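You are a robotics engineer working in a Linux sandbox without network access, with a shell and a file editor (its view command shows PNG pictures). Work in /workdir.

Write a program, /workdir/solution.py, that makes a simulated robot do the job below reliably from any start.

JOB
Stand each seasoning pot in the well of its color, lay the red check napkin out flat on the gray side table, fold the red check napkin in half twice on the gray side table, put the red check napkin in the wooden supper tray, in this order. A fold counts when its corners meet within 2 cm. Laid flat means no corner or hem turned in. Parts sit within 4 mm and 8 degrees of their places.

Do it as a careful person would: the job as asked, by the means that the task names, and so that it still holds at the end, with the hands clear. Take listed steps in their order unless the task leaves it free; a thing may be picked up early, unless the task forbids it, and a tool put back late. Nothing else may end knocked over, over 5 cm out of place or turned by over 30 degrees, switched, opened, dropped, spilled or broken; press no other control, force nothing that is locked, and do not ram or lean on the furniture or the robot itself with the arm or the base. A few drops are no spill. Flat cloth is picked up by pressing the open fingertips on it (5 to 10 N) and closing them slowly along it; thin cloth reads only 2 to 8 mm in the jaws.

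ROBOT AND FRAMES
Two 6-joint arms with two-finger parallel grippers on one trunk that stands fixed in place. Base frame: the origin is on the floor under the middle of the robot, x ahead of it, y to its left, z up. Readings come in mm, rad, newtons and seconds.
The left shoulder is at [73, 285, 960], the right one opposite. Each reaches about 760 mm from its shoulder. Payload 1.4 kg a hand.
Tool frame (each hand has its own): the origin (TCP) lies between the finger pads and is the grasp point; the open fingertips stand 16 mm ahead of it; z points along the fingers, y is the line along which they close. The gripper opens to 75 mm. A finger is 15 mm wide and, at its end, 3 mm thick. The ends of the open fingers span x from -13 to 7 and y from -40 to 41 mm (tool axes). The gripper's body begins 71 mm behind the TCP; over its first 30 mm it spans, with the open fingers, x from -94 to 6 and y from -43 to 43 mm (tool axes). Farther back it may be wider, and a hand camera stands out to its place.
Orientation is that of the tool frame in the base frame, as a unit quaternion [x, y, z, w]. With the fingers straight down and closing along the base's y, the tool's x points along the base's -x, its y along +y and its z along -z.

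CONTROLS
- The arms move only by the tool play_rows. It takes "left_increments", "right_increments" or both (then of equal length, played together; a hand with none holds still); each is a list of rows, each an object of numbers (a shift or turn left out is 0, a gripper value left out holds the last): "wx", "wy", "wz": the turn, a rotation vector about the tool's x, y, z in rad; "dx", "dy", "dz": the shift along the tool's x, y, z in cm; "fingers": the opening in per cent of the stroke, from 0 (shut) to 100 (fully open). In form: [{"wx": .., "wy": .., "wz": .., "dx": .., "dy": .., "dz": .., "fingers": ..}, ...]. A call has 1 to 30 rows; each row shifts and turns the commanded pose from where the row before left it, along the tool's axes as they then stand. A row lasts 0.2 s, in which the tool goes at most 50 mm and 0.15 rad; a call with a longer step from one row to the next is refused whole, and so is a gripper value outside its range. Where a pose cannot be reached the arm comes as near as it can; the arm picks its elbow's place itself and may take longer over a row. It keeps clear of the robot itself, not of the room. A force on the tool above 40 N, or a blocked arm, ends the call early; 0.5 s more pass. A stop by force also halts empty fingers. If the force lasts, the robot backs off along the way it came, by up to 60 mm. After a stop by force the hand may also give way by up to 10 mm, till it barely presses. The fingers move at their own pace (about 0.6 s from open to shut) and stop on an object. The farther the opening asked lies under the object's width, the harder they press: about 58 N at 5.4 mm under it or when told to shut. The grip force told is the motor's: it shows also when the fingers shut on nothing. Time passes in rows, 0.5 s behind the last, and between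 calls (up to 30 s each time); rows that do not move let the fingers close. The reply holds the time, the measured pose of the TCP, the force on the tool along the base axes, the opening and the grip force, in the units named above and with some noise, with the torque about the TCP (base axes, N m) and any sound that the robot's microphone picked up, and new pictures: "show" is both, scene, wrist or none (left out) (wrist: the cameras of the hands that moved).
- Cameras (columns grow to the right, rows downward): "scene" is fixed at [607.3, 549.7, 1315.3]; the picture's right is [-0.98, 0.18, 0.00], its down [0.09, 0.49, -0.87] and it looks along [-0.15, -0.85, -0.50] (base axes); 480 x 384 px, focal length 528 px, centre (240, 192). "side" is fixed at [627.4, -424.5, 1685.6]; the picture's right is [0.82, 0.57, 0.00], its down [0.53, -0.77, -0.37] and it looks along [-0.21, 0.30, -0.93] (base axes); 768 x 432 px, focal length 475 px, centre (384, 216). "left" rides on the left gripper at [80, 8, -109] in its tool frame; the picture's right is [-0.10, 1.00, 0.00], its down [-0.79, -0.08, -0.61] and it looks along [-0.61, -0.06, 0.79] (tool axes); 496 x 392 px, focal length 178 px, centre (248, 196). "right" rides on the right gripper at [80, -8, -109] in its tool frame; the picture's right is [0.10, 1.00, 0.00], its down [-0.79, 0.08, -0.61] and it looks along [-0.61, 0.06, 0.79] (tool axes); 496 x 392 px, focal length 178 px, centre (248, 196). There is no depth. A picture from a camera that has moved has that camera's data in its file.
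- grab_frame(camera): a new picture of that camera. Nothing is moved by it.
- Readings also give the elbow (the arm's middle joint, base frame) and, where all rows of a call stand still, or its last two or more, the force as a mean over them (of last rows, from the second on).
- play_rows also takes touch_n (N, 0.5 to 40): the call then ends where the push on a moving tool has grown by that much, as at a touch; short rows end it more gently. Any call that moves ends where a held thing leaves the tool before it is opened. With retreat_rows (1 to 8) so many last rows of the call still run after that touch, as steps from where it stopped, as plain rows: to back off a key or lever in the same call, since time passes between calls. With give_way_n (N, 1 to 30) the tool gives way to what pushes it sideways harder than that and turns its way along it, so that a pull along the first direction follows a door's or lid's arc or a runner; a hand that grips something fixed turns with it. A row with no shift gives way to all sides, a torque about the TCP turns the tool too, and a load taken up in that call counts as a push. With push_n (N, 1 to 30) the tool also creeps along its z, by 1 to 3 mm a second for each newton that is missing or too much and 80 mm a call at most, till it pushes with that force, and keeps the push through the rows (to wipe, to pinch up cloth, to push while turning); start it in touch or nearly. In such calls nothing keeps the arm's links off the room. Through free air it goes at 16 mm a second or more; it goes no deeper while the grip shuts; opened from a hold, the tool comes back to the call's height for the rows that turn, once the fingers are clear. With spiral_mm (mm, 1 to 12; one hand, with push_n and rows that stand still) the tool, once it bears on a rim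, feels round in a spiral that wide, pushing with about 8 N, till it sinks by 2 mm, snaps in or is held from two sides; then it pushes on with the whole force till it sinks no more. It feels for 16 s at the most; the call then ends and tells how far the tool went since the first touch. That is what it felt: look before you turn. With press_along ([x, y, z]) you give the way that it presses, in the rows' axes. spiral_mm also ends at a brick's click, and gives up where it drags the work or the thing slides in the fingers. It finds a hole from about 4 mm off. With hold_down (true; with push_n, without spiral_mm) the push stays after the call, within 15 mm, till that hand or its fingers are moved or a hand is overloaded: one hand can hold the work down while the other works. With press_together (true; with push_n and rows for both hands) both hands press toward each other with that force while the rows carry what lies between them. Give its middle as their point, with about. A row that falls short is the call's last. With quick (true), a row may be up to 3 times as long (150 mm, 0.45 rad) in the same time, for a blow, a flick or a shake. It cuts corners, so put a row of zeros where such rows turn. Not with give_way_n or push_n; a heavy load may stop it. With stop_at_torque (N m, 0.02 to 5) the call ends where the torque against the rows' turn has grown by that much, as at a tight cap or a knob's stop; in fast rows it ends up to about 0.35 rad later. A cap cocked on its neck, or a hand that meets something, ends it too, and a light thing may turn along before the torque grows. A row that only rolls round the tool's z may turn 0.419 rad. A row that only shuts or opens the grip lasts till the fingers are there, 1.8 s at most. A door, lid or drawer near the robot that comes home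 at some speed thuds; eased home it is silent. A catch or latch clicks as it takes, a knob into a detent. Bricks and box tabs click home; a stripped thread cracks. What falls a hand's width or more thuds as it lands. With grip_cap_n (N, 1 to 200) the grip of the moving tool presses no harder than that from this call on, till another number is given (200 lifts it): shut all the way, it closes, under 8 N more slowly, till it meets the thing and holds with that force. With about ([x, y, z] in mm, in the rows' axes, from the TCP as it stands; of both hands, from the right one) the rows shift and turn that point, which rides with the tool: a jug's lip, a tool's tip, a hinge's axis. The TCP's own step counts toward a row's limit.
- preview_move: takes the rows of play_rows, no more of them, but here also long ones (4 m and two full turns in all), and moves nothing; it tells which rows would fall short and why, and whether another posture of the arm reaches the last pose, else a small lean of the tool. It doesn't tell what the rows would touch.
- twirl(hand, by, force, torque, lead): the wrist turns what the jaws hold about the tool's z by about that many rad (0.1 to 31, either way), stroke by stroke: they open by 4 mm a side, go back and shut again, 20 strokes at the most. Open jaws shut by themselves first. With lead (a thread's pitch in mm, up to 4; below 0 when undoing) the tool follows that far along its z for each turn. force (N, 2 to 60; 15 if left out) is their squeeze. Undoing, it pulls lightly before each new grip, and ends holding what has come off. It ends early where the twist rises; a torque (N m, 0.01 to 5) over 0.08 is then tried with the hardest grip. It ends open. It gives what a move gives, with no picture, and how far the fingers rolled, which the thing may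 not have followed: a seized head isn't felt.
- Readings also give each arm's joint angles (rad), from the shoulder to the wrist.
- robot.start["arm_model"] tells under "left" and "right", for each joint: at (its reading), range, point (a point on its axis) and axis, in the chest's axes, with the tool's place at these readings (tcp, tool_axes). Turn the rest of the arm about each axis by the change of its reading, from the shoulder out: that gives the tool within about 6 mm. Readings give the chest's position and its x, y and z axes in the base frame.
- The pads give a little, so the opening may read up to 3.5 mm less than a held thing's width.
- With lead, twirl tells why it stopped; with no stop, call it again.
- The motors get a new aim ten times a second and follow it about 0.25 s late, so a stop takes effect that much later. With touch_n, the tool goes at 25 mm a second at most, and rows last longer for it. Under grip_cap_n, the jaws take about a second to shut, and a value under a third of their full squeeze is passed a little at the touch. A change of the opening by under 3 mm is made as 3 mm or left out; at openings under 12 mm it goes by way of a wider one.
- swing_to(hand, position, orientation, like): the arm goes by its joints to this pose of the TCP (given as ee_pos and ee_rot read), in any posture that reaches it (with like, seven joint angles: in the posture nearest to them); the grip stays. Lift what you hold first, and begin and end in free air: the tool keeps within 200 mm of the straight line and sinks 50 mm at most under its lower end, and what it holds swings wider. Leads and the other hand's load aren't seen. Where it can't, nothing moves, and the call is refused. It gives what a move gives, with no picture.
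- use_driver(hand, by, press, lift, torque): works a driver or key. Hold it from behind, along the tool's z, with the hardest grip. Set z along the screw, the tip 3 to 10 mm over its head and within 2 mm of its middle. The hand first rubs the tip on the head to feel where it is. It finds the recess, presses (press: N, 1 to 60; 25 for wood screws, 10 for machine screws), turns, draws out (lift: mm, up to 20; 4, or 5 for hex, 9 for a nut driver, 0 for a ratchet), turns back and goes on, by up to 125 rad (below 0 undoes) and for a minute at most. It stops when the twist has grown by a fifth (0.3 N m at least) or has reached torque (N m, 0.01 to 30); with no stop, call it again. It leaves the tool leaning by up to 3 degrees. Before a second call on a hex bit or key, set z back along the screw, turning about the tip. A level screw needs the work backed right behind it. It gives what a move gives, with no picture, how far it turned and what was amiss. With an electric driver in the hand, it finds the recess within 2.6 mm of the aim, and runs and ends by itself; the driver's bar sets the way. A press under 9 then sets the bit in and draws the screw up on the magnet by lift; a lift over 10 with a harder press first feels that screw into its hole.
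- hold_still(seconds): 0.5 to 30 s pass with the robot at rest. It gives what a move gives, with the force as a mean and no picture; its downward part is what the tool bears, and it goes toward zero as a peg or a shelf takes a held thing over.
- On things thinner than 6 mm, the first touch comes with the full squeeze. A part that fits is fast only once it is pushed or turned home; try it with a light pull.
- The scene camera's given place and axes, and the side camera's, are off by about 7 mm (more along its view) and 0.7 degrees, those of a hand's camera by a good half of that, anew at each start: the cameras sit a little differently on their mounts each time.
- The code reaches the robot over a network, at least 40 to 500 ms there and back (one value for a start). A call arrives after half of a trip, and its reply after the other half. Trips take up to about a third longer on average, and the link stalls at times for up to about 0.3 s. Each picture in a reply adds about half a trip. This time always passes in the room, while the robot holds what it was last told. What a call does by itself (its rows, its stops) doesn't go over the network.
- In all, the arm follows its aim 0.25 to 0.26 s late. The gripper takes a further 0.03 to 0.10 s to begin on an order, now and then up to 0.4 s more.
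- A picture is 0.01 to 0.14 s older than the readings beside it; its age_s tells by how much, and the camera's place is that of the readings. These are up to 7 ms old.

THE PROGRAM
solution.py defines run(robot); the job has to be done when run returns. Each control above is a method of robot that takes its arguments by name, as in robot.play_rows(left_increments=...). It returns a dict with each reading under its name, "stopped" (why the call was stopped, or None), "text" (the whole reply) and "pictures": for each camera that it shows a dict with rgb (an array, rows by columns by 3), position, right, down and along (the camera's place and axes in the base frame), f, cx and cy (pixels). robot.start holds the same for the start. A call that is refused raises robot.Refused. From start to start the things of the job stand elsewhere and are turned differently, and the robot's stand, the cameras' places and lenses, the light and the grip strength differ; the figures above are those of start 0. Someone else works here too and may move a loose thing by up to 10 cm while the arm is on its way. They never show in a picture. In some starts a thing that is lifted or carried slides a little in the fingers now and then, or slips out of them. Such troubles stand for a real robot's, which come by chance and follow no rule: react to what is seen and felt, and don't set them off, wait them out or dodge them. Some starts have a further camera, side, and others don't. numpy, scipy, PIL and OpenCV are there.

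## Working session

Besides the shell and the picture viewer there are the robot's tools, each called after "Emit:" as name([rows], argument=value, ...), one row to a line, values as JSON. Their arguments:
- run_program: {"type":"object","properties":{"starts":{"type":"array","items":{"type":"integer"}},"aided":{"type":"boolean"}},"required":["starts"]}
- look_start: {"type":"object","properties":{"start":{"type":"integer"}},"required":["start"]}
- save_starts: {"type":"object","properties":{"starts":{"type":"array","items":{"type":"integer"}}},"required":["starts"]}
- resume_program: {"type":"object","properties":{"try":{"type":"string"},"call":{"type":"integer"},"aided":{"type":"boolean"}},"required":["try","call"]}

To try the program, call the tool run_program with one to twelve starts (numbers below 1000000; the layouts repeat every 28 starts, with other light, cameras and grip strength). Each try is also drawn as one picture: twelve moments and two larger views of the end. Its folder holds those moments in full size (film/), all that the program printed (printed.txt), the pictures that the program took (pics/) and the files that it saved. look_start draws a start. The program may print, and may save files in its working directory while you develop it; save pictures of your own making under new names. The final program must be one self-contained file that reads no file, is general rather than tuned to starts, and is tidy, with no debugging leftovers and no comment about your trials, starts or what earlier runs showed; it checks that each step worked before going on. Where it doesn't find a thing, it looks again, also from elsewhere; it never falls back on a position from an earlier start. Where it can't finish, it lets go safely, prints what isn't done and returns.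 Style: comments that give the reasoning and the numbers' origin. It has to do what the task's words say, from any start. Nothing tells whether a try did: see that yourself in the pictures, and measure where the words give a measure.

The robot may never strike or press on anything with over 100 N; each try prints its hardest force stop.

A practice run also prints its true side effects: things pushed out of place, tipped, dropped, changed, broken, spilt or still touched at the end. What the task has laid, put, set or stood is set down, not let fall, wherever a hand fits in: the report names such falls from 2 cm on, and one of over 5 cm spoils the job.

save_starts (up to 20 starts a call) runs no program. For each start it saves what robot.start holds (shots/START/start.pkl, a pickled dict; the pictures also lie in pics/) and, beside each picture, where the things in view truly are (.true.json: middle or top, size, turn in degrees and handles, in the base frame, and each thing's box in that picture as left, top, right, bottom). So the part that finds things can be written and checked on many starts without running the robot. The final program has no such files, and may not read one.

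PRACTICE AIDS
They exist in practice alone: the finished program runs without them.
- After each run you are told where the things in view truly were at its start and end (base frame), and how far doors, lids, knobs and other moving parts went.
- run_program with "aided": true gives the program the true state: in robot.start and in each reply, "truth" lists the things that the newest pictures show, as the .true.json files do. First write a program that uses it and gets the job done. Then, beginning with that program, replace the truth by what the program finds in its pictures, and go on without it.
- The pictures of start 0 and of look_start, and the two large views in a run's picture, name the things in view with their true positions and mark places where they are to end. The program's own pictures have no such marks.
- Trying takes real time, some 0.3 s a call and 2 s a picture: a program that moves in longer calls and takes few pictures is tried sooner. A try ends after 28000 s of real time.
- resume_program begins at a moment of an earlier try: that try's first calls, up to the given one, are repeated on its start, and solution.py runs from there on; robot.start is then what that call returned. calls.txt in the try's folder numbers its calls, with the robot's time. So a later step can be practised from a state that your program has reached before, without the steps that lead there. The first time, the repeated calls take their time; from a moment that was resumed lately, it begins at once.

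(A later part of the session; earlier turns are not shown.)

Emit:
run_program(starts=[164,165,166,167,168,169,170,171,172,173,174,175], aided=true)

```text
start 164: the program ran to its end; ended at 1524 s after 766 calls; force stops 2, the hardest at 40 N; side effects: none; picture: runs/125_start164/film.png
truly, at the start (base frame, mm): white seasoning pot middle [388.0, -359.0, 768.0], turned -174.0 degrees; black seasoning pot middle [417.0, -159.0, 768.0], turned 23.0 degrees; red seasoning pot middle [397.0, -442.0, 768.0], turned -106.0 degrees; green seasoning pot middle [351.0, -240.0, 768.0], turned 18.0 degrees; red check napkin middle [528.0, 26.0, 759.0], its own corners [[471.0, 19.0, 745.0], [530.0, -49.0, 741.0], [580.0, -23.0, 745.0], [505.0, 168.0, 742.0]], 23% lying open; gray side table top [535.0, 115.0, 740.0], turned -90.0 degrees; wooden supper tray top [607.0, -330.0, 745.0], turned -90.0 degrees; piston ring middle [470.0, 220.0, 744.0], turned -90.0 degrees; wooden supper tray middle [580.0, -330.0, 752.0], turned -90.0 degrees; hand wheel middle [397.0, 335.0, 747.0], turned -90.0 degrees; roll of ground lamb middle [560.0, 217.0, 777.0], turned -90.0 degrees; piston middle [475.0, 305.0, 757.0], turned -90.0 degrees; small ceramic coaster middle [560.0, 217.0, 743.0], turned 0.0 degrees; stuffer barrel middle [560.0, 299.0, 782.0], turned -90.0 degrees; stuffing nozzle middle [400.0, 432.0, 750.0], turned 0.0 degrees
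truly, at the end (base frame, mm): white seasoning pot middle [470.0, -248.0, 774.0], turned -127.0 degrees; black seasoning pot middle [469.0, -302.0, 774.0], turned 23.0 degrees; red seasoning pot middle [468.0, -357.0, 774.0], turned -29.0 degrees; green seasoning pot middle [470.0, -411.0, 774.0], turned 17.0 degrees; red check napkin middle [427.0, 14.0, 744.0], its own corners [[491.0, 73.0, 747.0], [501.0, 82.0, 741.0], [495.0, 93.0, 741.0], [494.0, 70.0, 753.0]], 28% lying open; gray side table top [535.0, 115.0, 740.0], turned -90.0 degrees; wooden supper tray top [607.0, -330.0, 745.0], turned -90.0 degrees; roll of ground lamb middle [560.0, 217.0, 777.0], turned -90.0 degrees; small ceramic coaster middle [560.0, 217.0, 743.0], turned 0.0 degrees; piston ring middle [470.0, 220.0, 744.0], turned -90.0 degrees; stuffer barrel middle [560.0, 299.0, 782.0], turned -90.0 degrees; piston middle [475.0, 305.0, 757.0], turned -90.0 degrees; wooden supper tray middle [580.0, -330.0, 752.0], turned -90.0 degrees; hand wheel middle [397.0, 335.0, 747.0], turned -90.0 degrees; stuffer base middle [523.0, 435.0, 820.0], turned -90.0 degrees; stuffing nozzle middle [400.0, 432.0, 750.0], turned 0.0 degrees
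0.23 0.26 0.42 0.44 0.43 0.74 0.75 0.86 0.88 0.95 fl279 fl286 st15 st16 st14 (stopped in row 2 (left hand): ) END stopped in row 2 (left hand): the force on the tool passed its limit at 40 N (the readings are from after the stop); the commanded pose is now the measured one

start 165: the program ran to its end; ended at 1320 s after 708 calls; force stops 0; side effects: none; picture: runs/125_start165/film.png
truly, at the start (base frame, mm): white seasoning pot middle [426.0, -249.0, 768.0], turned 69.0 degrees; black seasoning pot middle [496.0, -282.0, 768.0], turned 70.0 degrees; red seasoning pot middle [380.0, -528.0, 768.0], turned 55.0 degrees; green seasoning pot middle [381.0, -435.0, 768.0], turned 83.0 degrees; red check napkin middle [549.0, -175.0, 759.0], its own corners [[499.0, -199.0, 746.0], [566.0, -252.0, 741.0], [621.0, -195.0, 741.0], [548.0, -50.0, 741.0]], 23% lying open; gray side table top [535.0, -35.0, 740.0], turned -90.0 degrees; wooden supper tray top [607.0, -480.0, 745.0], turned -90.0 degrees; piston ring middle [470.0, 70.0, 744.0], turned -90.0 degrees; hand wheel middle [397.0, 185.0, 747.0], turned -90.0 degrees; piston middle [475.0, 155.0, 757.0], turned -90.0 degrees; roll of ground lamb middle [560.0, 67.0, 777.0], turned -90.0 degrees; small ceramic coaster middle [560.0, 67.0, 743.0], turned 0.0 degrees; stuffer barrel middle [560.0, 149.0, 782.0], turned -90.0 degrees; stuffing nozzle middle [400.0, 282.0, 750.0], turned 0.0 degrees; wooden supper tray middle [580.0, -480.0, 752.0], turned -90.0 degrees; stuffer base middle [523.0, 285.0, 820.0], turned -90.0 degrees
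truly, at the end (base frame, mm): white seasoning pot middle [470.0, -399.0, 774.0], turned 113.0 degrees; black seasoning pot middle [470.0, -453.0, 774.0], turned 115.0 degrees; red seasoning pot middle [468.0, -506.0, 774.0], turned 55.0 degrees; green seasoning pot middle [468.0, -560.0, 774.0], turned 98.0 degrees; red check napkin middle [473.0, -165.0, 745.0], its own corners [[573.0, -158.0, 741.0], [545.0, -243.0, 742.0], [317.0, -273.0, 743.0], [367.0, -78.0, 763.0]], 66% lying open; gray side table top [535.0, -35.0, 740.0], turned -90.0 degrees; wooden supper tray top [607.0, -480.0, 745.0], turned -90.0 degrees; roll of ground lamb middle [557.0, 75.0, 777.0], turned -90.0 degrees; small ceramic coaster middle [560.0, 67.0, 743.0], turned 0.0 degrees; piston ring middle [470.0, 70.0, 744.0], turned -90.0 degrees; stuffer barrel middle [560.0, 149.0, 782.0], turned -90.0 degrees; wooden supper tray middle [580.0, -480.0, 752.0], turned -90.0 degrees; piston middle [475.0, 155.0, 757.0], turned -90.0 degrees; hand wheel middle [397.0, 185.0, 747.0], turned -90.0 degrees; leaflet middle [679.0, 285.0, 887.0], turned -90.0 degrees; stuffer base middle [523.0, 285.0, 820.0], turned -90.0 degrees
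0.23 0.31 0.52 0.46 0.59 0.71 0.89 0.95 0.97 0.97 0.32 0.28 0.35 END the napkin is not laid flat

start 166: the program ran to its end; ended at 1607 s after 852 calls; force stops 0; side effects: none; picture: runs/125_start166/film.png
truly, at the start (base frame, mm): white seasoning pot middle [411.0, -325.0, 768.0], turned -154.0 degrees; black seasoning pot middle [349.0, -401.0, 768.0], turned 99.0 degrees; red seasoning pot middle [347.0, -525.0, 768.0], turned -21.0 degrees; green seasoning pot middle [333.0, -311.0, 768.0], turned 12.0 degrees; red check napkin middle [545.0, -208.0, 762.0], its own corners [[503.0, -203.0, 741.0], [511.0, -285.0, 741.0], [595.0, -263.0, 742.0], [589.0, -87.0, 741.0]], 23% lying open; gray side table top [485.0, -35.0, 740.0], turned -90.0 degrees; wooden supper tray top [557.0, -480.0, 745.0], turned -90.0 degrees; piston ring middle [420.0, 70.0, 744.0], turned -90.0 degrees; wooden supper tray middle [530.0, -480.0, 752.0], turned -90.0 degrees; hand wheel middle [347.0, 185.0, 747.0], turned -90.0 degrees; piston middle [425.0, 155.0, 757.0], turned -90.0 degrees; roll of ground lamb middle [510.0, 67.0, 777.0], turned -90.0 degrees; small ceramic coaster middle [510.0, 67.0, 743.0], turned 0.0 degrees; stuffer barrel middle [510.0, 149.0, 782.0], turned -90.0 degrees; stuffing nozzle middle [350.0, 282.0, 750.0], turned 0.0 degrees; stuffer base middle [473.0, 285.0, 820.0], turned -90.0 degrees
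truly, at the end (base frame, mm): white seasoning pot middle [420.0, -399.0, 774.0], turned -154.0 degrees; black seasoning pot middle [419.0, -454.0, 774.0], turned 9.0 degrees; red seasoning pot middle [419.0, -506.0, 774.0], turned -21.0 degrees; green seasoning pot middle [419.0, -560.0, 774.0], turned 26.0 degrees; red check napkin middle [458.0, -211.0, 747.0], its own corners [[507.0, -350.0, 741.0], [519.0, -361.0, 741.0], [414.0, -137.0, 743.0], [414.0, -138.0, 740.0]], 40% lying open; gray side table top [485.0, -35.0, 740.0], turned -90.0 degrees; wooden supper tray top [557.0, -480.0, 745.0], turned -90.0 degrees; piston ring middle [420.0, 70.0, 744.0], turned -90.0 degrees; roll of ground lamb middle [510.0, 67.0, 777.0], turned -90.0 degrees; small ceramic coaster middle [510.0, 67.0, 743.0], turned 0.0 degrees; spindle middle [355.0, 390.0, 784.0], turned 0.0 degrees; piston middle [425.0, 155.0, 757.0], turned -90.0 degrees; spindle holder middle [355.0, 390.0, 755.0], turned -90.0 degrees; stuffer barrel middle [510.0, 149.0, 782.0], turned -90.0 degrees; hand wheel middle [347.0, 185.0, 747.0], turned -90.0 degrees; stuffer base middle [473.0, 285.0, 820.0], turned -90.0 degrees
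0.23 0.2 0.47 (the napkin has slipped) 0.22 0.29 0.58 0.76 0.71 0.87 fl275 fl270 st17 st16 st16 sq14 sq14 sq14 sq14 BAY[8, 9, 15, 49, 55, 56] None False END the napkin is not laid flat

start 167: the program ran to its end; ended at 1988 s after 1073 calls; force stops 0; side effects: none; picture: runs/125_start167/film.png
truly, at the start (base frame, mm): white seasoning pot middle [384.0, -142.0, 768.0], turned 171.0 degrees; black seasoning pot middle [330.0, -359.0, 768.0], turned 146.0 degrees; red seasoning pot middle [344.0, -500.0, 768.0], turned 44.0 degrees; green seasoning pot middle [335.0, -204.0, 768.0], turned -144.0 degrees; red check napkin middle [523.0, -29.0, 761.0], its own corners [[479.0, -21.0, 743.0], [506.0, -101.0, 741.0], [567.0, -91.0, 757.0], [534.0, 101.0, 744.0]], 20% lying open; gray side table top [485.0, 65.0, 740.0], turned -90.0 degrees; wooden supper tray top [557.0, -380.0, 745.0], turned -90.0 degrees; piston ring middle [420.0, 170.0, 744.0], turned -90.0 degrees; roll of ground lamb middle [510.0, 167.0, 777.0], turned -90.0 degrees; wooden supper tray middle [530.0, -380.0, 752.0], turned -90.0 degrees; small ceramic coaster middle [510.0, 167.0, 743.0], turned 0.0 degrees; piston middle [425.0, 255.0, 757.0], turned -90.0 degrees; hand wheel middle [347.0, 285.0, 747.0], turned -90.0 degrees; stuffer barrel middle [510.0, 249.0, 782.0], turned -90.0 degrees
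truly, at the end (base frame, mm): white seasoning pot middle [419.0, -298.0, 774.0], turned -144.0 degrees; black seasoning pot middle [419.0, -352.0, 774.0], turned 146.0 degrees; red seasoning pot middle [418.0, -407.0, 774.0], turned 119.0 degrees; green seasoning pot middle [420.0, -460.0, 774.0], turned -130.0 degrees; red check napkin middle [529.0, -102.0, 744.0], its own corners [[458.0, -238.0, 741.0], [461.0, 42.0, 752.0], [450.0, 34.0, 741.0], [481.0, -220.0, 741.0]], 49% lying open; gray side table top [485.0, 65.0, 740.0], turned -90.0 degrees; wooden supper tray top [557.0, -380.0, 745.0], turned -90.0 degrees; roll of ground lamb middle [510.0, 167.0, 777.0], turned -90.0 degrees; small ceramic coaster middle [510.0, 167.0, 743.0], turned 0.0 degrees; stuffer barrel middle [510.0, 249.0, 782.0], turned -90.0 degrees; piston ring middle [420.0, 170.0, 744.0], turned -90.0 degrees; wooden supper tray middle [530.0, -380.0, 752.0], turned -90.0 degrees; piston middle [425.0, 255.0, 757.0], turned -90.0 degrees; hand wheel middle [347.0, 285.0, 747.0], turned -90.0 degrees; leaflet middle [629.0, 385.0, 887.0], turned -90.0 degrees; stuffer base middle [473.0, 385.0, 820.0], turned -90.0 degrees
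0.2 0.21 0.47 0.93 0.94 fl285 fl283 X1:19 0.5 0.47 0.91 0.91 fl283 fl283 st25 st25 st22 st23 st22 st22 st25 st24 st25 st25 st25 0.5 END the napkin is not laid flat

start 168: the program ran to its end; ended at 1376 s after 815 calls; force stops 0; side effects: none; picture: runs/125_start168/film.png
truly, at the start (base frame, mm): white seasoning pot middle [400.0, -352.0, 768.0], turned -81.0 degrees; black seasoning pot middle [431.0, -206.0, 768.0], turned -16.0 degrees; red seasoning pot middle [360.0, -457.0, 768.0], turned -40.0 degrees; green seasoning pot middle [460.0, -122.0, 768.0], turned 116.0 degrees; red check napkin middle [564.0, -43.0, 760.0], its own corners [[528.0, -45.0, 751.0], [586.0, -106.0, 741.0], [626.0, -69.0, 741.0], [582.0, 73.0, 742.0]], 19% lying open; gray side table top [535.0, 65.0, 740.0], turned -90.0 degrees; wooden supper tray top [607.0, -380.0, 745.0], turned -90.0 degrees; piston ring middle [470.0, 170.0, 744.0], turned -90.0 degrees; hand wheel middle [397.0, 285.0, 747.0], turned -90.0 degrees; wooden supper tray middle [580.0, -380.0, 752.0], turned -90.0 degrees; roll of ground lamb middle [560.0, 167.0, 777.0], turned -90.0 degrees; piston middle [475.0, 255.0, 757.0], turned -90.0 degrees; small ceramic coaster middle [560.0, 167.0, 743.0], turned 0.0 degrees; stuffer barrel middle [560.0, 249.0, 782.0], turned -90.0 degrees
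truly, at the end (base frame, mm): white seasoning pot middle [469.0, -299.0, 774.0], turned -96.0 degrees; black seasoning pot middle [469.0, -352.0, 774.0], turned -16.0 degrees; red seasoning pot middle [468.0, -406.0, 774.0], turned 50.0 degrees; green seasoning pot middle [468.0, -460.0, 774.0], turned 116.0 degrees; red check napkin middle [486.0, -73.0, 742.0], its own corners [[342.0, -223.0, 741.0], [591.0, -162.0, 742.0], [635.0, 65.0, 748.0], [350.0, 69.0, 749.0]], 95% lying open; gray side table top [535.0, 65.0, 740.0], turned -90.0 degrees; wooden supper tray top [607.0, -380.0, 745.0], turned -90.0 degrees; roll of ground lamb middle [560.0, 167.0, 777.0], turned -90.0 degrees; small ceramic coaster middle [560.0, 167.0, 743.0], turned 0.0 degrees; piston ring middle [470.0, 170.0, 744.0], turned -90.0 degrees; stuffer barrel middle [560.0, 249.0, 782.0], turned -90.0 degrees; wooden supper tray middle [580.0, -380.0, 752.0], turned -90.0 degrees; piston middle [475.0, 255.0, 757.0], turned -90.0 degrees; hand wheel middle [397.0, 285.0, 747.0], turned -90.0 degrees; leaflet middle [679.0, 385.0, 887.0], turned -90.0 degrees; stuffer base middle [523.0, 385.0, 820.0], turned -90.0 degrees
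0.19 0.24 0.29 0.34 0.45 (the napkin has slipped) 0.19 0.29 0.79 0.82 0.8 0.88 0.93 0.96 0.97 0.97 0.98 END the napkin is not laid flat

start 169: the program ran to its end; ended at 1556 s after 911 calls; force stops 0; side effects: none; picture: runs/125_start169/film.png
truly, at the start (base frame, mm): white seasoning pot middle [321.0, -299.0, 768.0], turned 87.0 degrees; black seasoning pot middle [359.0, -157.0, 768.0], turned 9.0 degrees; red seasoning pot middle [346.0, -380.0, 768.0], turned -90.0 degrees; green seasoning pot middle [331.0, -216.0, 768.0], turned -114.0 degrees; red check napkin middle [485.0, -67.0, 758.0], its own corners [[423.0, -73.0, 745.0], [472.0, -153.0, 741.0], [546.0, -97.0, 741.0], [483.0, 70.0, 741.0]], 24% lying open; gray side table top [485.0, 115.0, 740.0], turned -90.0 degrees; wooden supper tray top [557.0, -330.0, 745.0], turned -90.0 degrees; wooden supper tray middle [530.0, -330.0, 752.0], turned -90.0 degrees; piston ring middle [420.0, 220.0, 744.0], turned -90.0 degrees; roll of ground lamb middle [510.0, 217.0, 777.0], turned -90.0 degrees; small ceramic coaster middle [510.0, 217.0, 743.0], turned 0.0 degrees; piston middle [425.0, 305.0, 757.0], turned -90.0 degrees; hand wheel middle [347.0, 335.0, 747.0], turned -90.0 degrees; stuffer barrel middle [510.0, 299.0, 782.0], turned -90.0 degrees
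truly, at the end (base frame, mm): white seasoning pot middle [420.0, -250.0, 774.0], turned 87.0 degrees; black seasoning pot middle [420.0, -303.0, 774.0], turned 8.0 degrees; red seasoning pot middle [418.0, -357.0, 774.0], turned -13.0 degrees; green seasoning pot middle [418.0, -411.0, 774.0], turned -115.0 degrees; red check napkin middle [461.0, -52.0, 743.0], its own corners [[594.0, 30.0, 741.0], [551.0, -188.0, 743.0], [325.0, -200.0, 741.0], [321.0, 95.0, 753.0]], 87% lying open; gray side table top [485.0, 115.0, 740.0], turned -90.0 degrees; wooden supper tray top [557.0, -330.0, 745.0], turned -90.0 degrees; roll of ground lamb middle [510.0, 217.0, 777.0], turned -90.0 degrees; small ceramic coaster middle [510.0, 217.0, 743.0], turned 0.0 degrees; wooden supper tray middle [530.0, -330.0, 752.0], turned -90.0 degrees; stuffer barrel middle [510.0, 299.0, 782.0], turned -90.0 degrees; piston middle [425.0, 305.0, 757.0], turned -90.0 degrees; hand wheel middle [347.0, 335.0, 747.0], turned -90.0 degrees; leaflet middle [629.0, 435.0, 887.0], turned -90.0 degrees; stuffer base middle [473.0, 435.0, 820.0], turned -90.0 degrees
0.24 0.52 0.96 0.96 0.98 0.98 0.98 fl287 st9 st9 st8 st60 st54 st60 st56 0.5 0.47 0.76 END the napkin is not laid flat

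start 170: the program ran to its end; ended at 1466 s after 895 calls; force stops 0; side effects: none; picture: runs/125_start170/film.png
truly, at the start (base frame, mm): white seasoning pot middle [329.0, -428.0, 768.0], turned -112.0 degrees; black seasoning pot middle [310.0, -197.0, 768.0], turned -134.0 degrees; red seasoning pot middle [338.0, -493.0, 768.0], turned 104.0 degrees; green seasoning pot middle [311.0, -328.0, 768.0], turned 124.0 degrees; red check napkin middle [563.0, -46.0, 759.0], its own corners [[503.0, -40.0, 743.0], [545.0, -116.0, 741.0], [611.0, -105.0, 741.0], [561.0, 63.0, 741.0]], 21% lying open; gray side table top [485.0, 65.0, 740.0], turned -90.0 degrees; wooden supper tray top [557.0, -380.0, 745.0], turned -90.0 degrees; piston ring middle [420.0, 170.0, 744.0], turned -90.0 degrees; roll of ground lamb middle [510.0, 167.0, 777.0], turned -90.0 degrees; small ceramic coaster middle [510.0, 167.0, 743.0], turned 0.0 degrees; hand wheel middle [347.0, 285.0, 747.0], turned -90.0 degrees; piston middle [425.0, 255.0, 757.0], turned -90.0 degrees; wooden supper tray middle [530.0, -380.0, 752.0], turned -90.0 degrees; stuffer barrel middle [510.0, 249.0, 782.0], turned -90.0 degrees; stuffing nozzle middle [350.0, 382.0, 750.0], turned 0.0 degrees
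truly, at the end (base frame, mm): white seasoning pot middle [418.0, -299.0, 774.0], turned -111.0 degrees; black seasoning pot middle [418.0, -353.0, 774.0], turned -135.0 degrees; red seasoning pot middle [419.0, -406.0, 774.0], turned 177.0 degrees; green seasoning pot middle [419.0, -462.0, 774.0], turned 123.0 degrees; red check napkin middle [507.0, -51.0, 749.0], its own corners [[447.0, -6.0, 740.0], [439.0, 19.0, 740.0], [482.0, -175.0, 741.0], [447.0, -153.0, 757.0]], 35% lying open; gray side table top [485.0, 65.0, 740.0], turned -90.0 degrees; wooden supper tray top [557.0, -380.0, 745.0], turned -90.0 degrees; roll of ground lamb middle [510.0, 167.0, 777.0], turned -90.0 degrees; small ceramic coaster middle [510.0, 167.0, 743.0], turned 0.0 degrees; piston ring middle [420.0, 170.0, 744.0], turned -90.0 degrees; wooden supper tray middle [530.0, -380.0, 752.0], turned -90.0 degrees; stuffer barrel middle [510.0, 249.0, 782.0], turned -90.0 degrees; piston middle [425.0, 255.0, 757.0], turned -90.0 degrees; hand wheel middle [347.0, 285.0, 747.0], turned -90.0 degrees; leaflet middle [629.0, 385.0, 887.0], turned -90.0 degrees; stuffer base middle [473.0, 385.0, 820.0], turned -90.0 degrees
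0.21 0.42 0.76 0.82 0.83 0.97 0.97 0.97 0.98 0.97 0.97 fl273 fl270 st9 st9 st10 sq12 sq11 BAY[7, 7, 12, 13, 18, 21] 2 False 0.36 END the napkin is not laid flat

start 171: the program ran to its end; ended at 907 s after 517 calls; force stops 1, the hardest at 129 N; side effects: stuffer leaflet was pushed out of place; picture: runs/125_start171/film.png
truly, at the start (base frame, mm): white seasoning pot middle [364.0, -115.0, 768.0], turned 25.0 degrees; black seasoning pot middle [348.0, -172.0, 768.0], turned -169.0 degrees; red seasoning pot middle [343.0, -420.0, 768.0], turned -83.0 degrees; green seasoning pot middle [334.0, -265.0, 768.0], turned 175.0 degrees; red check napkin middle [453.0, 10.0, 762.0], its own corners [[399.0, 4.0, 741.0], [447.0, -70.0, 741.0], [501.0, -39.0, 755.0], [434.0, 132.0, 741.0]], 19% lying open; gray side table top [485.0, 115.0, 740.0], turned -90.0 degrees; wooden supper tray top [557.0, -330.0, 745.0], turned -90.0 degrees; piston ring middle [420.0, 220.0, 744.0], turned -90.0 degrees; roll of ground lamb middle [510.0, 217.0, 777.0], turned -90.0 degrees; wooden supper tray middle [530.0, -330.0, 752.0], turned -90.0 degrees; small ceramic coaster middle [510.0, 217.0, 743.0], turned 0.0 degrees; piston middle [425.0, 305.0, 757.0], turned -90.0 degrees; hand wheel middle [347.0, 335.0, 747.0], turned -90.0 degrees; stuffer barrel middle [510.0, 299.0, 782.0], turned -90.0 degrees
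truly, at the end (base frame, mm): white seasoning pot middle [419.0, -249.0, 774.0], turned -5.0 degrees; black seasoning pot middle [420.0, -302.0, 774.0], turned 158.0 degrees; red seasoning pot middle [419.0, -356.0, 774.0], turned 6.0 degrees; green seasoning pot middle [420.0, -411.0, 774.0], turned 173.0 degrees; red check napkin middle [382.0, -10.0, 743.0], its own corners [[446.0, 135.0, 744.0], [446.0, 131.0, 746.0], [457.0, -154.0, 744.0], [460.0, -147.0, 745.0]], 48% lying open; gray side table top [485.0, 115.0, 740.0], turned -90.0 degrees; wooden supper tray top [557.0, -330.0, 745.0], turned -90.0 degrees; stuffer barrel middle [510.0, 299.0, 782.0], turned -90.0 degrees; roll of ground lamb middle [510.0, 217.0, 777.0], turned -90.0 degrees; wooden supper tray middle [530.0, -330.0, 752.0], turned -90.0 degrees; small ceramic coaster middle [510.0, 217.0, 743.0], turned 0.0 degrees; piston middle [425.0, 305.0, 757.0], turned -90.0 degrees; piston ring middle [420.0, 220.0, 744.0], turned -90.0 degrees; leaflet middle [628.0, 492.0, 887.0], turned -88.0 degrees; stuffer base middle [473.0, 435.0, 820.0], turned -90.0 degrees; hand wheel middle [347.0, 335.0, 747.0], turned -90.0 degrees
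0.19 0.28 0.56 0.56 0.72 0.84 0.9 fl279 (stopped in row 6 (left hand): ) END stopped in row 10 (left hand): the arm was blocked; the commanded pose is now the measured one

start 172: the program ran to its end; ended at 1689 s after 1005 calls; force stops 0; side effects: none; picture: runs/125_start172/film.png
truly, at the start (base frame, mm): white seasoning pot middle [375.0, -416.0, 768.0], turned -114.0 degrees; black seasoning pot middle [424.0, -107.0, 768.0], turned 159.0 degrees; red seasoning pot middle [358.0, -482.0, 768.0], turned -145.0 degrees; green seasoning pot middle [377.0, -335.0, 768.0], turned -61.0 degrees; red check napkin middle [566.0, -34.0, 759.0], its own corners [[525.0, -70.0, 744.0], [604.0, -113.0, 741.0], [628.0, -66.0, 745.0], [497.0, 96.0, 746.0]], 22% lying open; gray side table top [535.0, 65.0, 740.0], turned -90.0 degrees; wooden supper tray top [607.0, -380.0, 745.0], turned -90.0 degrees; piston ring middle [470.0, 170.0, 744.0], turned -90.0 degrees; wooden supper tray middle [580.0, -380.0, 752.0], turned -90.0 degrees; hand wheel middle [397.0, 285.0, 747.0], turned -90.0 degrees; piston middle [475.0, 255.0, 757.0], turned -90.0 degrees; roll of ground lamb middle [560.0, 167.0, 777.0], turned -90.0 degrees; small ceramic coaster middle [560.0, 167.0, 743.0], turned 0.0 degrees; stuffer barrel middle [560.0, 249.0, 782.0], turned -90.0 degrees; stuffing nozzle middle [400.0, 382.0, 750.0], turned 0.0 degrees
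truly, at the end (base frame, mm): white seasoning pot middle [471.0, -303.0, 774.0], turned -64.0 degrees; black seasoning pot middle [469.0, -357.0, 774.0], turned 157.0 degrees; red seasoning pot middle [469.0, -410.0, 774.0], turned -116.0 degrees; green seasoning pot middle [468.0, -464.0, 774.0], turned -64.0 degrees; red check napkin middle [490.0, -118.0, 748.0], its own corners [[514.0, -178.0, 741.0], [405.0, -22.0, 741.0], [478.0, -250.0, 741.0], [481.0, -248.0, 741.0]], 37% lying open; gray side table top [535.0, 65.0, 740.0], turned -90.0 degrees; wooden supper tray top [607.0, -386.0, 745.0], turned -91.0 degrees; piston ring middle [470.0, 170.0, 744.0], turned -90.0 degrees; roll of ground lamb middle [560.0, 167.0, 777.0], turned -90.0 degrees; small ceramic coaster middle [560.0, 167.0, 743.0], turned 0.0 degrees; piston middle [475.0, 255.0, 757.0], turned -90.0 degrees; hand wheel middle [397.0, 285.0, 747.0], turned -90.0 degrees; stuffer barrel middle [560.0, 249.0, 782.0], turned -90.0 degrees; wooden supper tray middle [580.0, -385.0, 752.0], turned -91.0 degrees; stuffer base middle [523.0, 385.0, 820.0], turned -90.0 degrees
0.22 0.28 0.35 fl274 fl280 st17 st16 st17 X2:23 0.25 (the left hand has no way to [6) 0.22 0.17 0.95 0.95 fl276 fl282 st21 st21 st28 sq23 sq22 sq23 BAY[2, 6, 7, 22, 24, 29] None False END the napkin is not laid flat

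start 173: the program ran to its end; ended at 1382 s after 803 calls; force stops 0; side effects: none; picture: runs/125_start173/film.png
truly, at the start (base frame, mm): white seasoning pot middle [345.0, -388.0, 768.0], turned -59.0 degrees; black seasoning pot middle [333.0, -273.0, 768.0], turned 123.0 degrees; red seasoning pot middle [313.0, -474.0, 768.0], turned 106.0 degrees; green seasoning pot middle [343.0, -176.0, 768.0], turned 4.0 degrees; red check napkin middle [476.0, -38.0, 759.0], its own corners [[421.0, -47.0, 745.0], [481.0, -111.0, 741.0], [541.0, -50.0, 766.0], [486.0, 98.0, 741.0]], 23% lying open; gray side table top [485.0, 65.0, 740.0], turned -90.0 degrees; wooden supper tray top [557.0, -380.0, 745.0], turned -90.0 degrees; wooden supper tray middle [530.0, -380.0, 752.0], turned -90.0 degrees; piston ring middle [420.0, 170.0, 744.0], turned -90.0 degrees; roll of ground lamb middle [510.0, 167.0, 777.0], turned -90.0 degrees; small ceramic coaster middle [510.0, 167.0, 743.0], turned 0.0 degrees; hand wheel middle [347.0, 285.0, 747.0], turned -90.0 degrees; piston middle [425.0, 255.0, 757.0], turned -90.0 degrees; stuffer barrel middle [510.0, 249.0, 782.0], turned -90.0 degrees
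truly, at the end (base frame, mm): white seasoning pot middle [418.0, -299.0, 774.0], turned -29.0 degrees; black seasoning pot middle [419.0, -352.0, 774.0], turned 123.0 degrees; red seasoning pot middle [419.0, -406.0, 774.0], turned 122.0 degrees; green seasoning pot middle [419.0, -460.0, 774.0], turned 4.0 degrees; red check napkin middle [433.0, -61.0, 757.0], its own corners [[499.0, -110.0, 741.0], [408.0, -12.0, 741.0], [380.0, -53.0, 741.0], [370.0, -45.0, 747.0]], 18% lying open; gray side table top [485.0, 65.0, 740.0], turned -90.0 degrees; wooden supper tray top [557.0, -380.0, 745.0], turned -90.0 degrees; piston ring middle [420.0, 170.0, 744.0], turned -90.0 degrees; roll of ground lamb middle [510.0, 167.0, 777.0], turned -90.0 degrees; small ceramic coaster middle [510.0, 167.0, 743.0], turned 0.0 degrees; piston middle [425.0, 255.0, 757.0], turned -90.0 degrees; hand wheel middle [347.0, 285.0, 747.0], turned -90.0 degrees; stuffer barrel middle [510.0, 249.0, 782.0], turned -90.0 degrees; stuffer base middle [473.0, 385.0, 820.0], turned -90.0 degrees; wooden supper tray middle [530.0, -380.0, 752.0], turned -90.0 degrees; leaflet middle [629.0, 385.0, 887.0], turned -90.0 degrees
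0.23 0.24 0.26 0.26 0.24 0.28 0.47 0.82 0.89 fl280 fl282 st8 st7 st8 sq21 sq27 BAY[7, 10, 22, 22, 23, 26] None False END the napkin is not laid flat

start 174: the program ran to its end; ended at 2325 s after 1321 calls; force stops 0; side effects: none; picture: runs/125_start174/film.png
truly, at the start (base frame, mm): white seasoning pot middle [245.0, -316.0, 768.0], turned -4.0 degrees; black seasoning pot middle [294.0, -382.0, 768.0], turned 66.0 degrees; red seasoning pot middle [256.0, -237.0, 768.0], turned -7.0 degrees; green seasoning pot middle [297.0, -172.0, 768.0], turned -3.0 degrees; red check napkin middle [423.0, 13.0, 761.0], its own corners [[377.0, 27.0, 741.0], [411.0, -65.0, 741.0], [456.0, -42.0, 742.0], [459.0, 134.0, 741.0]], 21% lying open; gray side table top [435.0, 115.0, 740.0], turned -90.0 degrees; wooden supper tray top [507.0, -330.0, 745.0], turned -90.0 degrees; piston ring middle [370.0, 220.0, 744.0], turned -90.0 degrees; wooden supper tray middle [480.0, -330.0, 752.0], turned -90.0 degrees; roll of ground lamb middle [460.0, 217.0, 777.0], turned -90.0 degrees; small ceramic coaster middle [460.0, 217.0, 743.0], turned 0.0 degrees; piston middle [375.0, 305.0, 757.0], turned -90.0 degrees; hand wheel middle [297.0, 335.0, 747.0], turned -90.0 degrees; stuffer barrel middle [460.0, 299.0, 782.0], turned -90.0 degrees; stuffing nozzle middle [300.0, 432.0, 750.0], turned 0.0 degrees
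truly, at the end (base frame, mm): white seasoning pot middle [364.0, -254.0, 774.0], turned -63.0 degrees; black seasoning pot middle [247.0, -465.0, 757.0], turned 39.0 degrees; green seasoning pot middle [368.0, -415.0, 774.0], turned -3.0 degrees; red check napkin middle [387.0, -29.0, 742.0], its own corners [[247.0, 125.0, 741.0], [244.0, -169.0, 747.0], [522.0, -176.0, 741.0], [541.0, 98.0, 743.0]], 96% lying open; gray side table top [435.0, 115.0, 740.0], turned -90.0 degrees; wooden supper tray top [504.0, -333.0, 745.0], turned -89.0 degrees; roll of ground lamb middle [460.0, 217.0, 777.0], turned -90.0 degrees; small ceramic coaster middle [460.0, 217.0, 743.0], turned 0.0 degrees; piston ring middle [370.0, 220.0, 744.0], turned -90.0 degrees; stuffer barrel middle [460.0, 299.0, 782.0], turned -90.0 degrees; wooden supper tray middle [477.0, -333.0, 752.0], turned -89.0 degrees; piston middle [375.0, 305.0, 757.0], turned -90.0 degrees; stuffer base middle [423.0, 435.0, 820.0], turned -90.0 degrees; stuffing nozzle middle [300.0, 432.0, 750.0], turned 0.0 degrees; leaflet middle [579.0, 435.0, 887.0], turned -90.0 degrees
POTS not seated: the black pot
0.21 0.28 0.58 0.85 0.96 0.97 0.96 fl279 0.97 0.97 0.96 0.98 0.95 0.97 0.96 0.96 0.96 fl278 fl274 fl278 fl274 fl278 fl274 fl278 fl273 fl278 fl270 fl278 END the napkin is not laid flat

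start 175: the program ran to its end; ended at 2061 s after 1089 calls; force stops 0; side effects: none; picture: runs/125_start175/film.png
truly, at the start (base frame, mm): white seasoning pot middle [454.0, -269.0, 768.0], turned -70.0 degrees; black seasoning pot middle [349.0, -370.0, 768.0], turned -85.0 degrees; red seasoning pot middle [324.0, -436.0, 768.0], turned -49.0 degrees; green seasoning pot middle [292.0, -379.0, 768.0], turned 1.0 degrees; red check napkin middle [510.0, -151.0, 763.0], its own corners [[446.0, -130.0, 741.0], [469.0, -227.0, 741.0], [569.0, -169.0, 741.0], [537.0, -32.0, 741.0]], 22% lying open; gray side table top [485.0, 15.0, 740.0], turned -90.0 degrees; wooden supper tray top [557.0, -430.0, 745.0], turned -90.0 degrees; piston ring middle [420.0, 120.0, 744.0], turned -90.0 degrees; roll of ground lamb middle [510.0, 117.0, 777.0], turned -90.0 degrees; wooden supper tray middle [530.0, -430.0, 752.0], turned -90.0 degrees; hand wheel middle [347.0, 235.0, 747.0], turned -90.0 degrees; piston middle [425.0, 205.0, 757.0], turned -90.0 degrees; small ceramic coaster middle [510.0, 117.0, 743.0], turned 0.0 degrees; stuffer barrel middle [510.0, 199.0, 782.0], turned -90.0 degrees; stuffing nozzle middle [350.0, 332.0, 750.0], turned 0.0 degrees
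truly, at the end (base frame, mm): white seasoning pot middle [420.0, -349.0, 774.0], turned -70.0 degrees; black seasoning pot middle [419.0, -402.0, 774.0], turned -10.0 degrees; red seasoning pot middle [420.0, -456.0, 774.0], turned 10.0 degrees; green seasoning pot middle [420.0, -512.0, 774.0], turned 15.0 degrees; red check napkin middle [440.0, -131.0, 744.0], its own corners [[348.0, -94.0, 741.0], [366.0, -87.0, 760.0], [357.0, -88.0, 754.0], [358.0, -87.0, 753.0]], 26% lying open; gray side table top [485.0, 15.0, 740.0], turned -90.0 degrees; wooden supper tray top [557.0, -430.0, 745.0], turned -90.0 degrees; roll of ground lamb middle [510.0, 117.0, 777.0], turned -90.0 degrees; piston ring middle [420.0, 120.0, 744.0], turned -90.0 degrees; small ceramic coaster middle [510.0, 117.0, 743.0], turned 0.0 degrees; hand wheel middle [347.0, 235.0, 747.0], turned -90.0 degrees; stuffer barrel middle [510.0, 199.0, 782.0], turned -90.0 degrees; piston middle [425.0, 205.0, 757.0], turned -90.0 degrees; wooden supper tray middle [530.0, -430.0, 752.0], turned -90.0 degrees; stuffer base middle [473.0, 335.0, 820.0], turned -90.0 degrees; leaflet middle [629.0, 335.0, 887.0], turned -90.0 degrees
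0.22 0.31 0.76 0.94 0.97 fl283 fl278 st14 st15 st13 X2:58 0.29 0.61 0.94 0.94 0.97 0.97 fl277 fl282 st20 st21 st21 st22 st21 sq30 END the napkin is not in the tray
```

```bash
cd /workdir; tail -22 runs/125_start171/log.txt | cut -c1-330; echo; tail -8 runs/125_start171/calls.txt | cut -c1-250; echo ======; tail -22 runs/125_start164/log.txt | cut -c1-330; tail -8 runs/125_start164/calls.txt | cut -c1-250
```

```text
OP slide [[-227.0, 482.0], [-194.0, 229.0]] None
   slide [([-167.0, 489.0], (-82, 12)), ([-133.0, 241.0], (98, 12))] {'left': 6.5, 'right': 6.5}
   lag [array([-0.9,  1.4,  3.7]), array([-0.4,  0. ,  1.3])]
   align [-1.   0.5] 0.03
   align [-0.3 -0.3] 0.01
NAP op7 view 81 [[8, 466, 743], [-273, 458, 733], [-273, 167, 733], [17, 187, 751]] 0.95 752.0 sides [279, 281, 291, 291] t 853.4 real 1397 call 0
STATE flat 279.2597357300189 [361] folds 0 area 0.95 steps 0 None
OP scoopFolding [[-277.0, 443.0], [-276.0, 194.0]] (39, (-25, 0), [(-90, 28), (90, 28)])
   close left [ 0.5 -8.5] 0.09
   close right [-2.  -2.5] 0.03
   tilt -28 0 47
   low w 74.4 75.0 tips [-241.4  441.6   -9.8] [-242.9  193.6   -9.1] [[9, 467, 3], [-272, 458, -7], [-271, 167, -7], [19, 188, 11]]
   shut w 1.8 1.6 tips [-254.7  441.7    8.2] [-254.3  194.4    9.6] [[9, 467, 3], [-263, 446, 27], [-262, 171, 30], [19, 188, 11]]
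   apex w 1.8 1.6 tips [-230.9  443.8  141.8] [-231.1  193.4  141. ] [[-82, 462, 4], [-231, 444, 166], [-221, 175, 164], [-74, 186, 12]]
   far left [-84.4 444.2 743. ] 0.04668190736274744
   far right [-78.  208.2 743. ] 0.019579666175403476
   over w 1.8 1.6 tips [-120.6  455.    30.2] [-113.8  197.1   31.2] [[-82, 462, 4], [-107, 457, 54], [-105, 172, 46], [-74, 186, 11]]
   errors {'left': array([-0.7, -1.1, -1.3]), 'right': array([-1. , -0.9, -2.3])} [(-89, 25), (82, 35)]
   down w 1.8 1.6 tips [-116.2  452.6    8.2] [-109.   196.1    8.7] [[-87, 467, 3], [-103, 452, 32], [-97, 172, 22], [-74, 187, 12]]
   STOP ['left', 'right'] stopped in row 6 (left hand): the force on the tool passed its limit at 129 N (the reading 900.0
TROUBLE stopped in row 6 (left hand): the force on the tool passed its limit at 129 N (the readings are from after the stop); the commanded pose is now the measured one
   STOP ['left'] stopped in row 10 (left hand): the arm was blocked; the commanded pose is now the measured 907.0

510 896.0 s grab_frame
511 896.3 s grab_frame
512 897.6 s play_rows
513 900.0 s play_rows
514 901.1 s play_rows
515 902.3 s play_rows
516 903.6 s play_rows
517 907.0 s play_rows
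======
OP slide [[-247.0, 391.0], [-251.0, 290.0]] None
   slide [([-189.0, 392.0], (-82, 25)), ([-191.0, 287.0], (-59, 30))] {'left': np.float64(7.548177764300817), 'right': 6.5}
   lag [array([1.4, 0.5, 2.7]), array([ 1. ,  0.3, -0.5])]
   align [0.5 1. ] 0.03
   align [0.3 0.3] 0.01
NAP op14 view 119 [[-280, 406, 738], [13, 415, 741], [7, 428, 741], [-284, 399, 726]] 0.5 754.0 sides [14, 293, 14, 293] t 1467.4 real 2251 call 0
STATE strip 14.45683229480096 [174] folds 1 area 0.51 steps 2 None
OP scoopFolding [[-278.0, 388.0], [-272.0, 287.0]] (57, (-36, 0), [(-90, 44), (90, 54)])
   close left [-0.4 -8.8] 0.09
   close right [-3.5  2.5] 0.14
   tilt -36 0 57
   low w 75.0 75.0 tips [-246.   388.8   -5. ] [-243.9  286.7   -5.4] [[-281, 404, -2], [12, 415, 1], [6, 428, 1], [-278, 396, -22]]
   shut w 2.1 2.1 tips [-254.1  386.6   12.3] [-255.9  287.2    8.6] [[-265, 395, 31], [12, 415, 1], [5, 428, 1], [-268, 391, 34]]
   apex w 2.1 2.1 tips [-230.3  385.9  142.1] [-232.1  287.   141. ] [[-230, 387, 166], [-84, 413, 1], [-90, 426, 1], [-231, 383, 170]]
   far left [-86.4 388.6 743. ] 0.060279315782593455
   over w 2.1 2.1 tips [-130.   392.5   29.1] [-120.6  290.5   29.2] [[-118, 403, 50], [-84, 413, 1], [-90, 426, 1], [-115, 401, 57]]
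   errors {'left': array([-1.4,  0.3, -0.2]), 'right': array([-0. ,  0.1, -0.3])} [(-81, 40), (83, 47)]
   down w 2.1 2.1 tips [-126.7  392.7    9. ] [-119.1  292.6   11.5] [[-115, 401, 30], [-84, 415, 1], [-90, 426, 1], [-112, 398, 36]]
   combed 36.0
   STOP ['left'] stopped in row 2 (left hand): the force on the tool passed its limit at 40 N (the readings 1521.6
TROUBLE stopped in row 2 (left hand): the force on the tool passed its limit at 40 N (the readings are from after the stop); the commanded pose is now the measured one
   STOP ['left'] stopped in row 2 (left hand): the force on the tool passed its limit at 40 N (the readings 1524.1
759 1515.1 s grab_frame
760 1515.7 s grab_frame
761 1516.2 s grab_frame
762 1517.7 s play_rows
763 1519.8 s play_rows
764 1521.6 s play_rows
765 1522.9 s play_rows
766 1524.1 s play_rows
```

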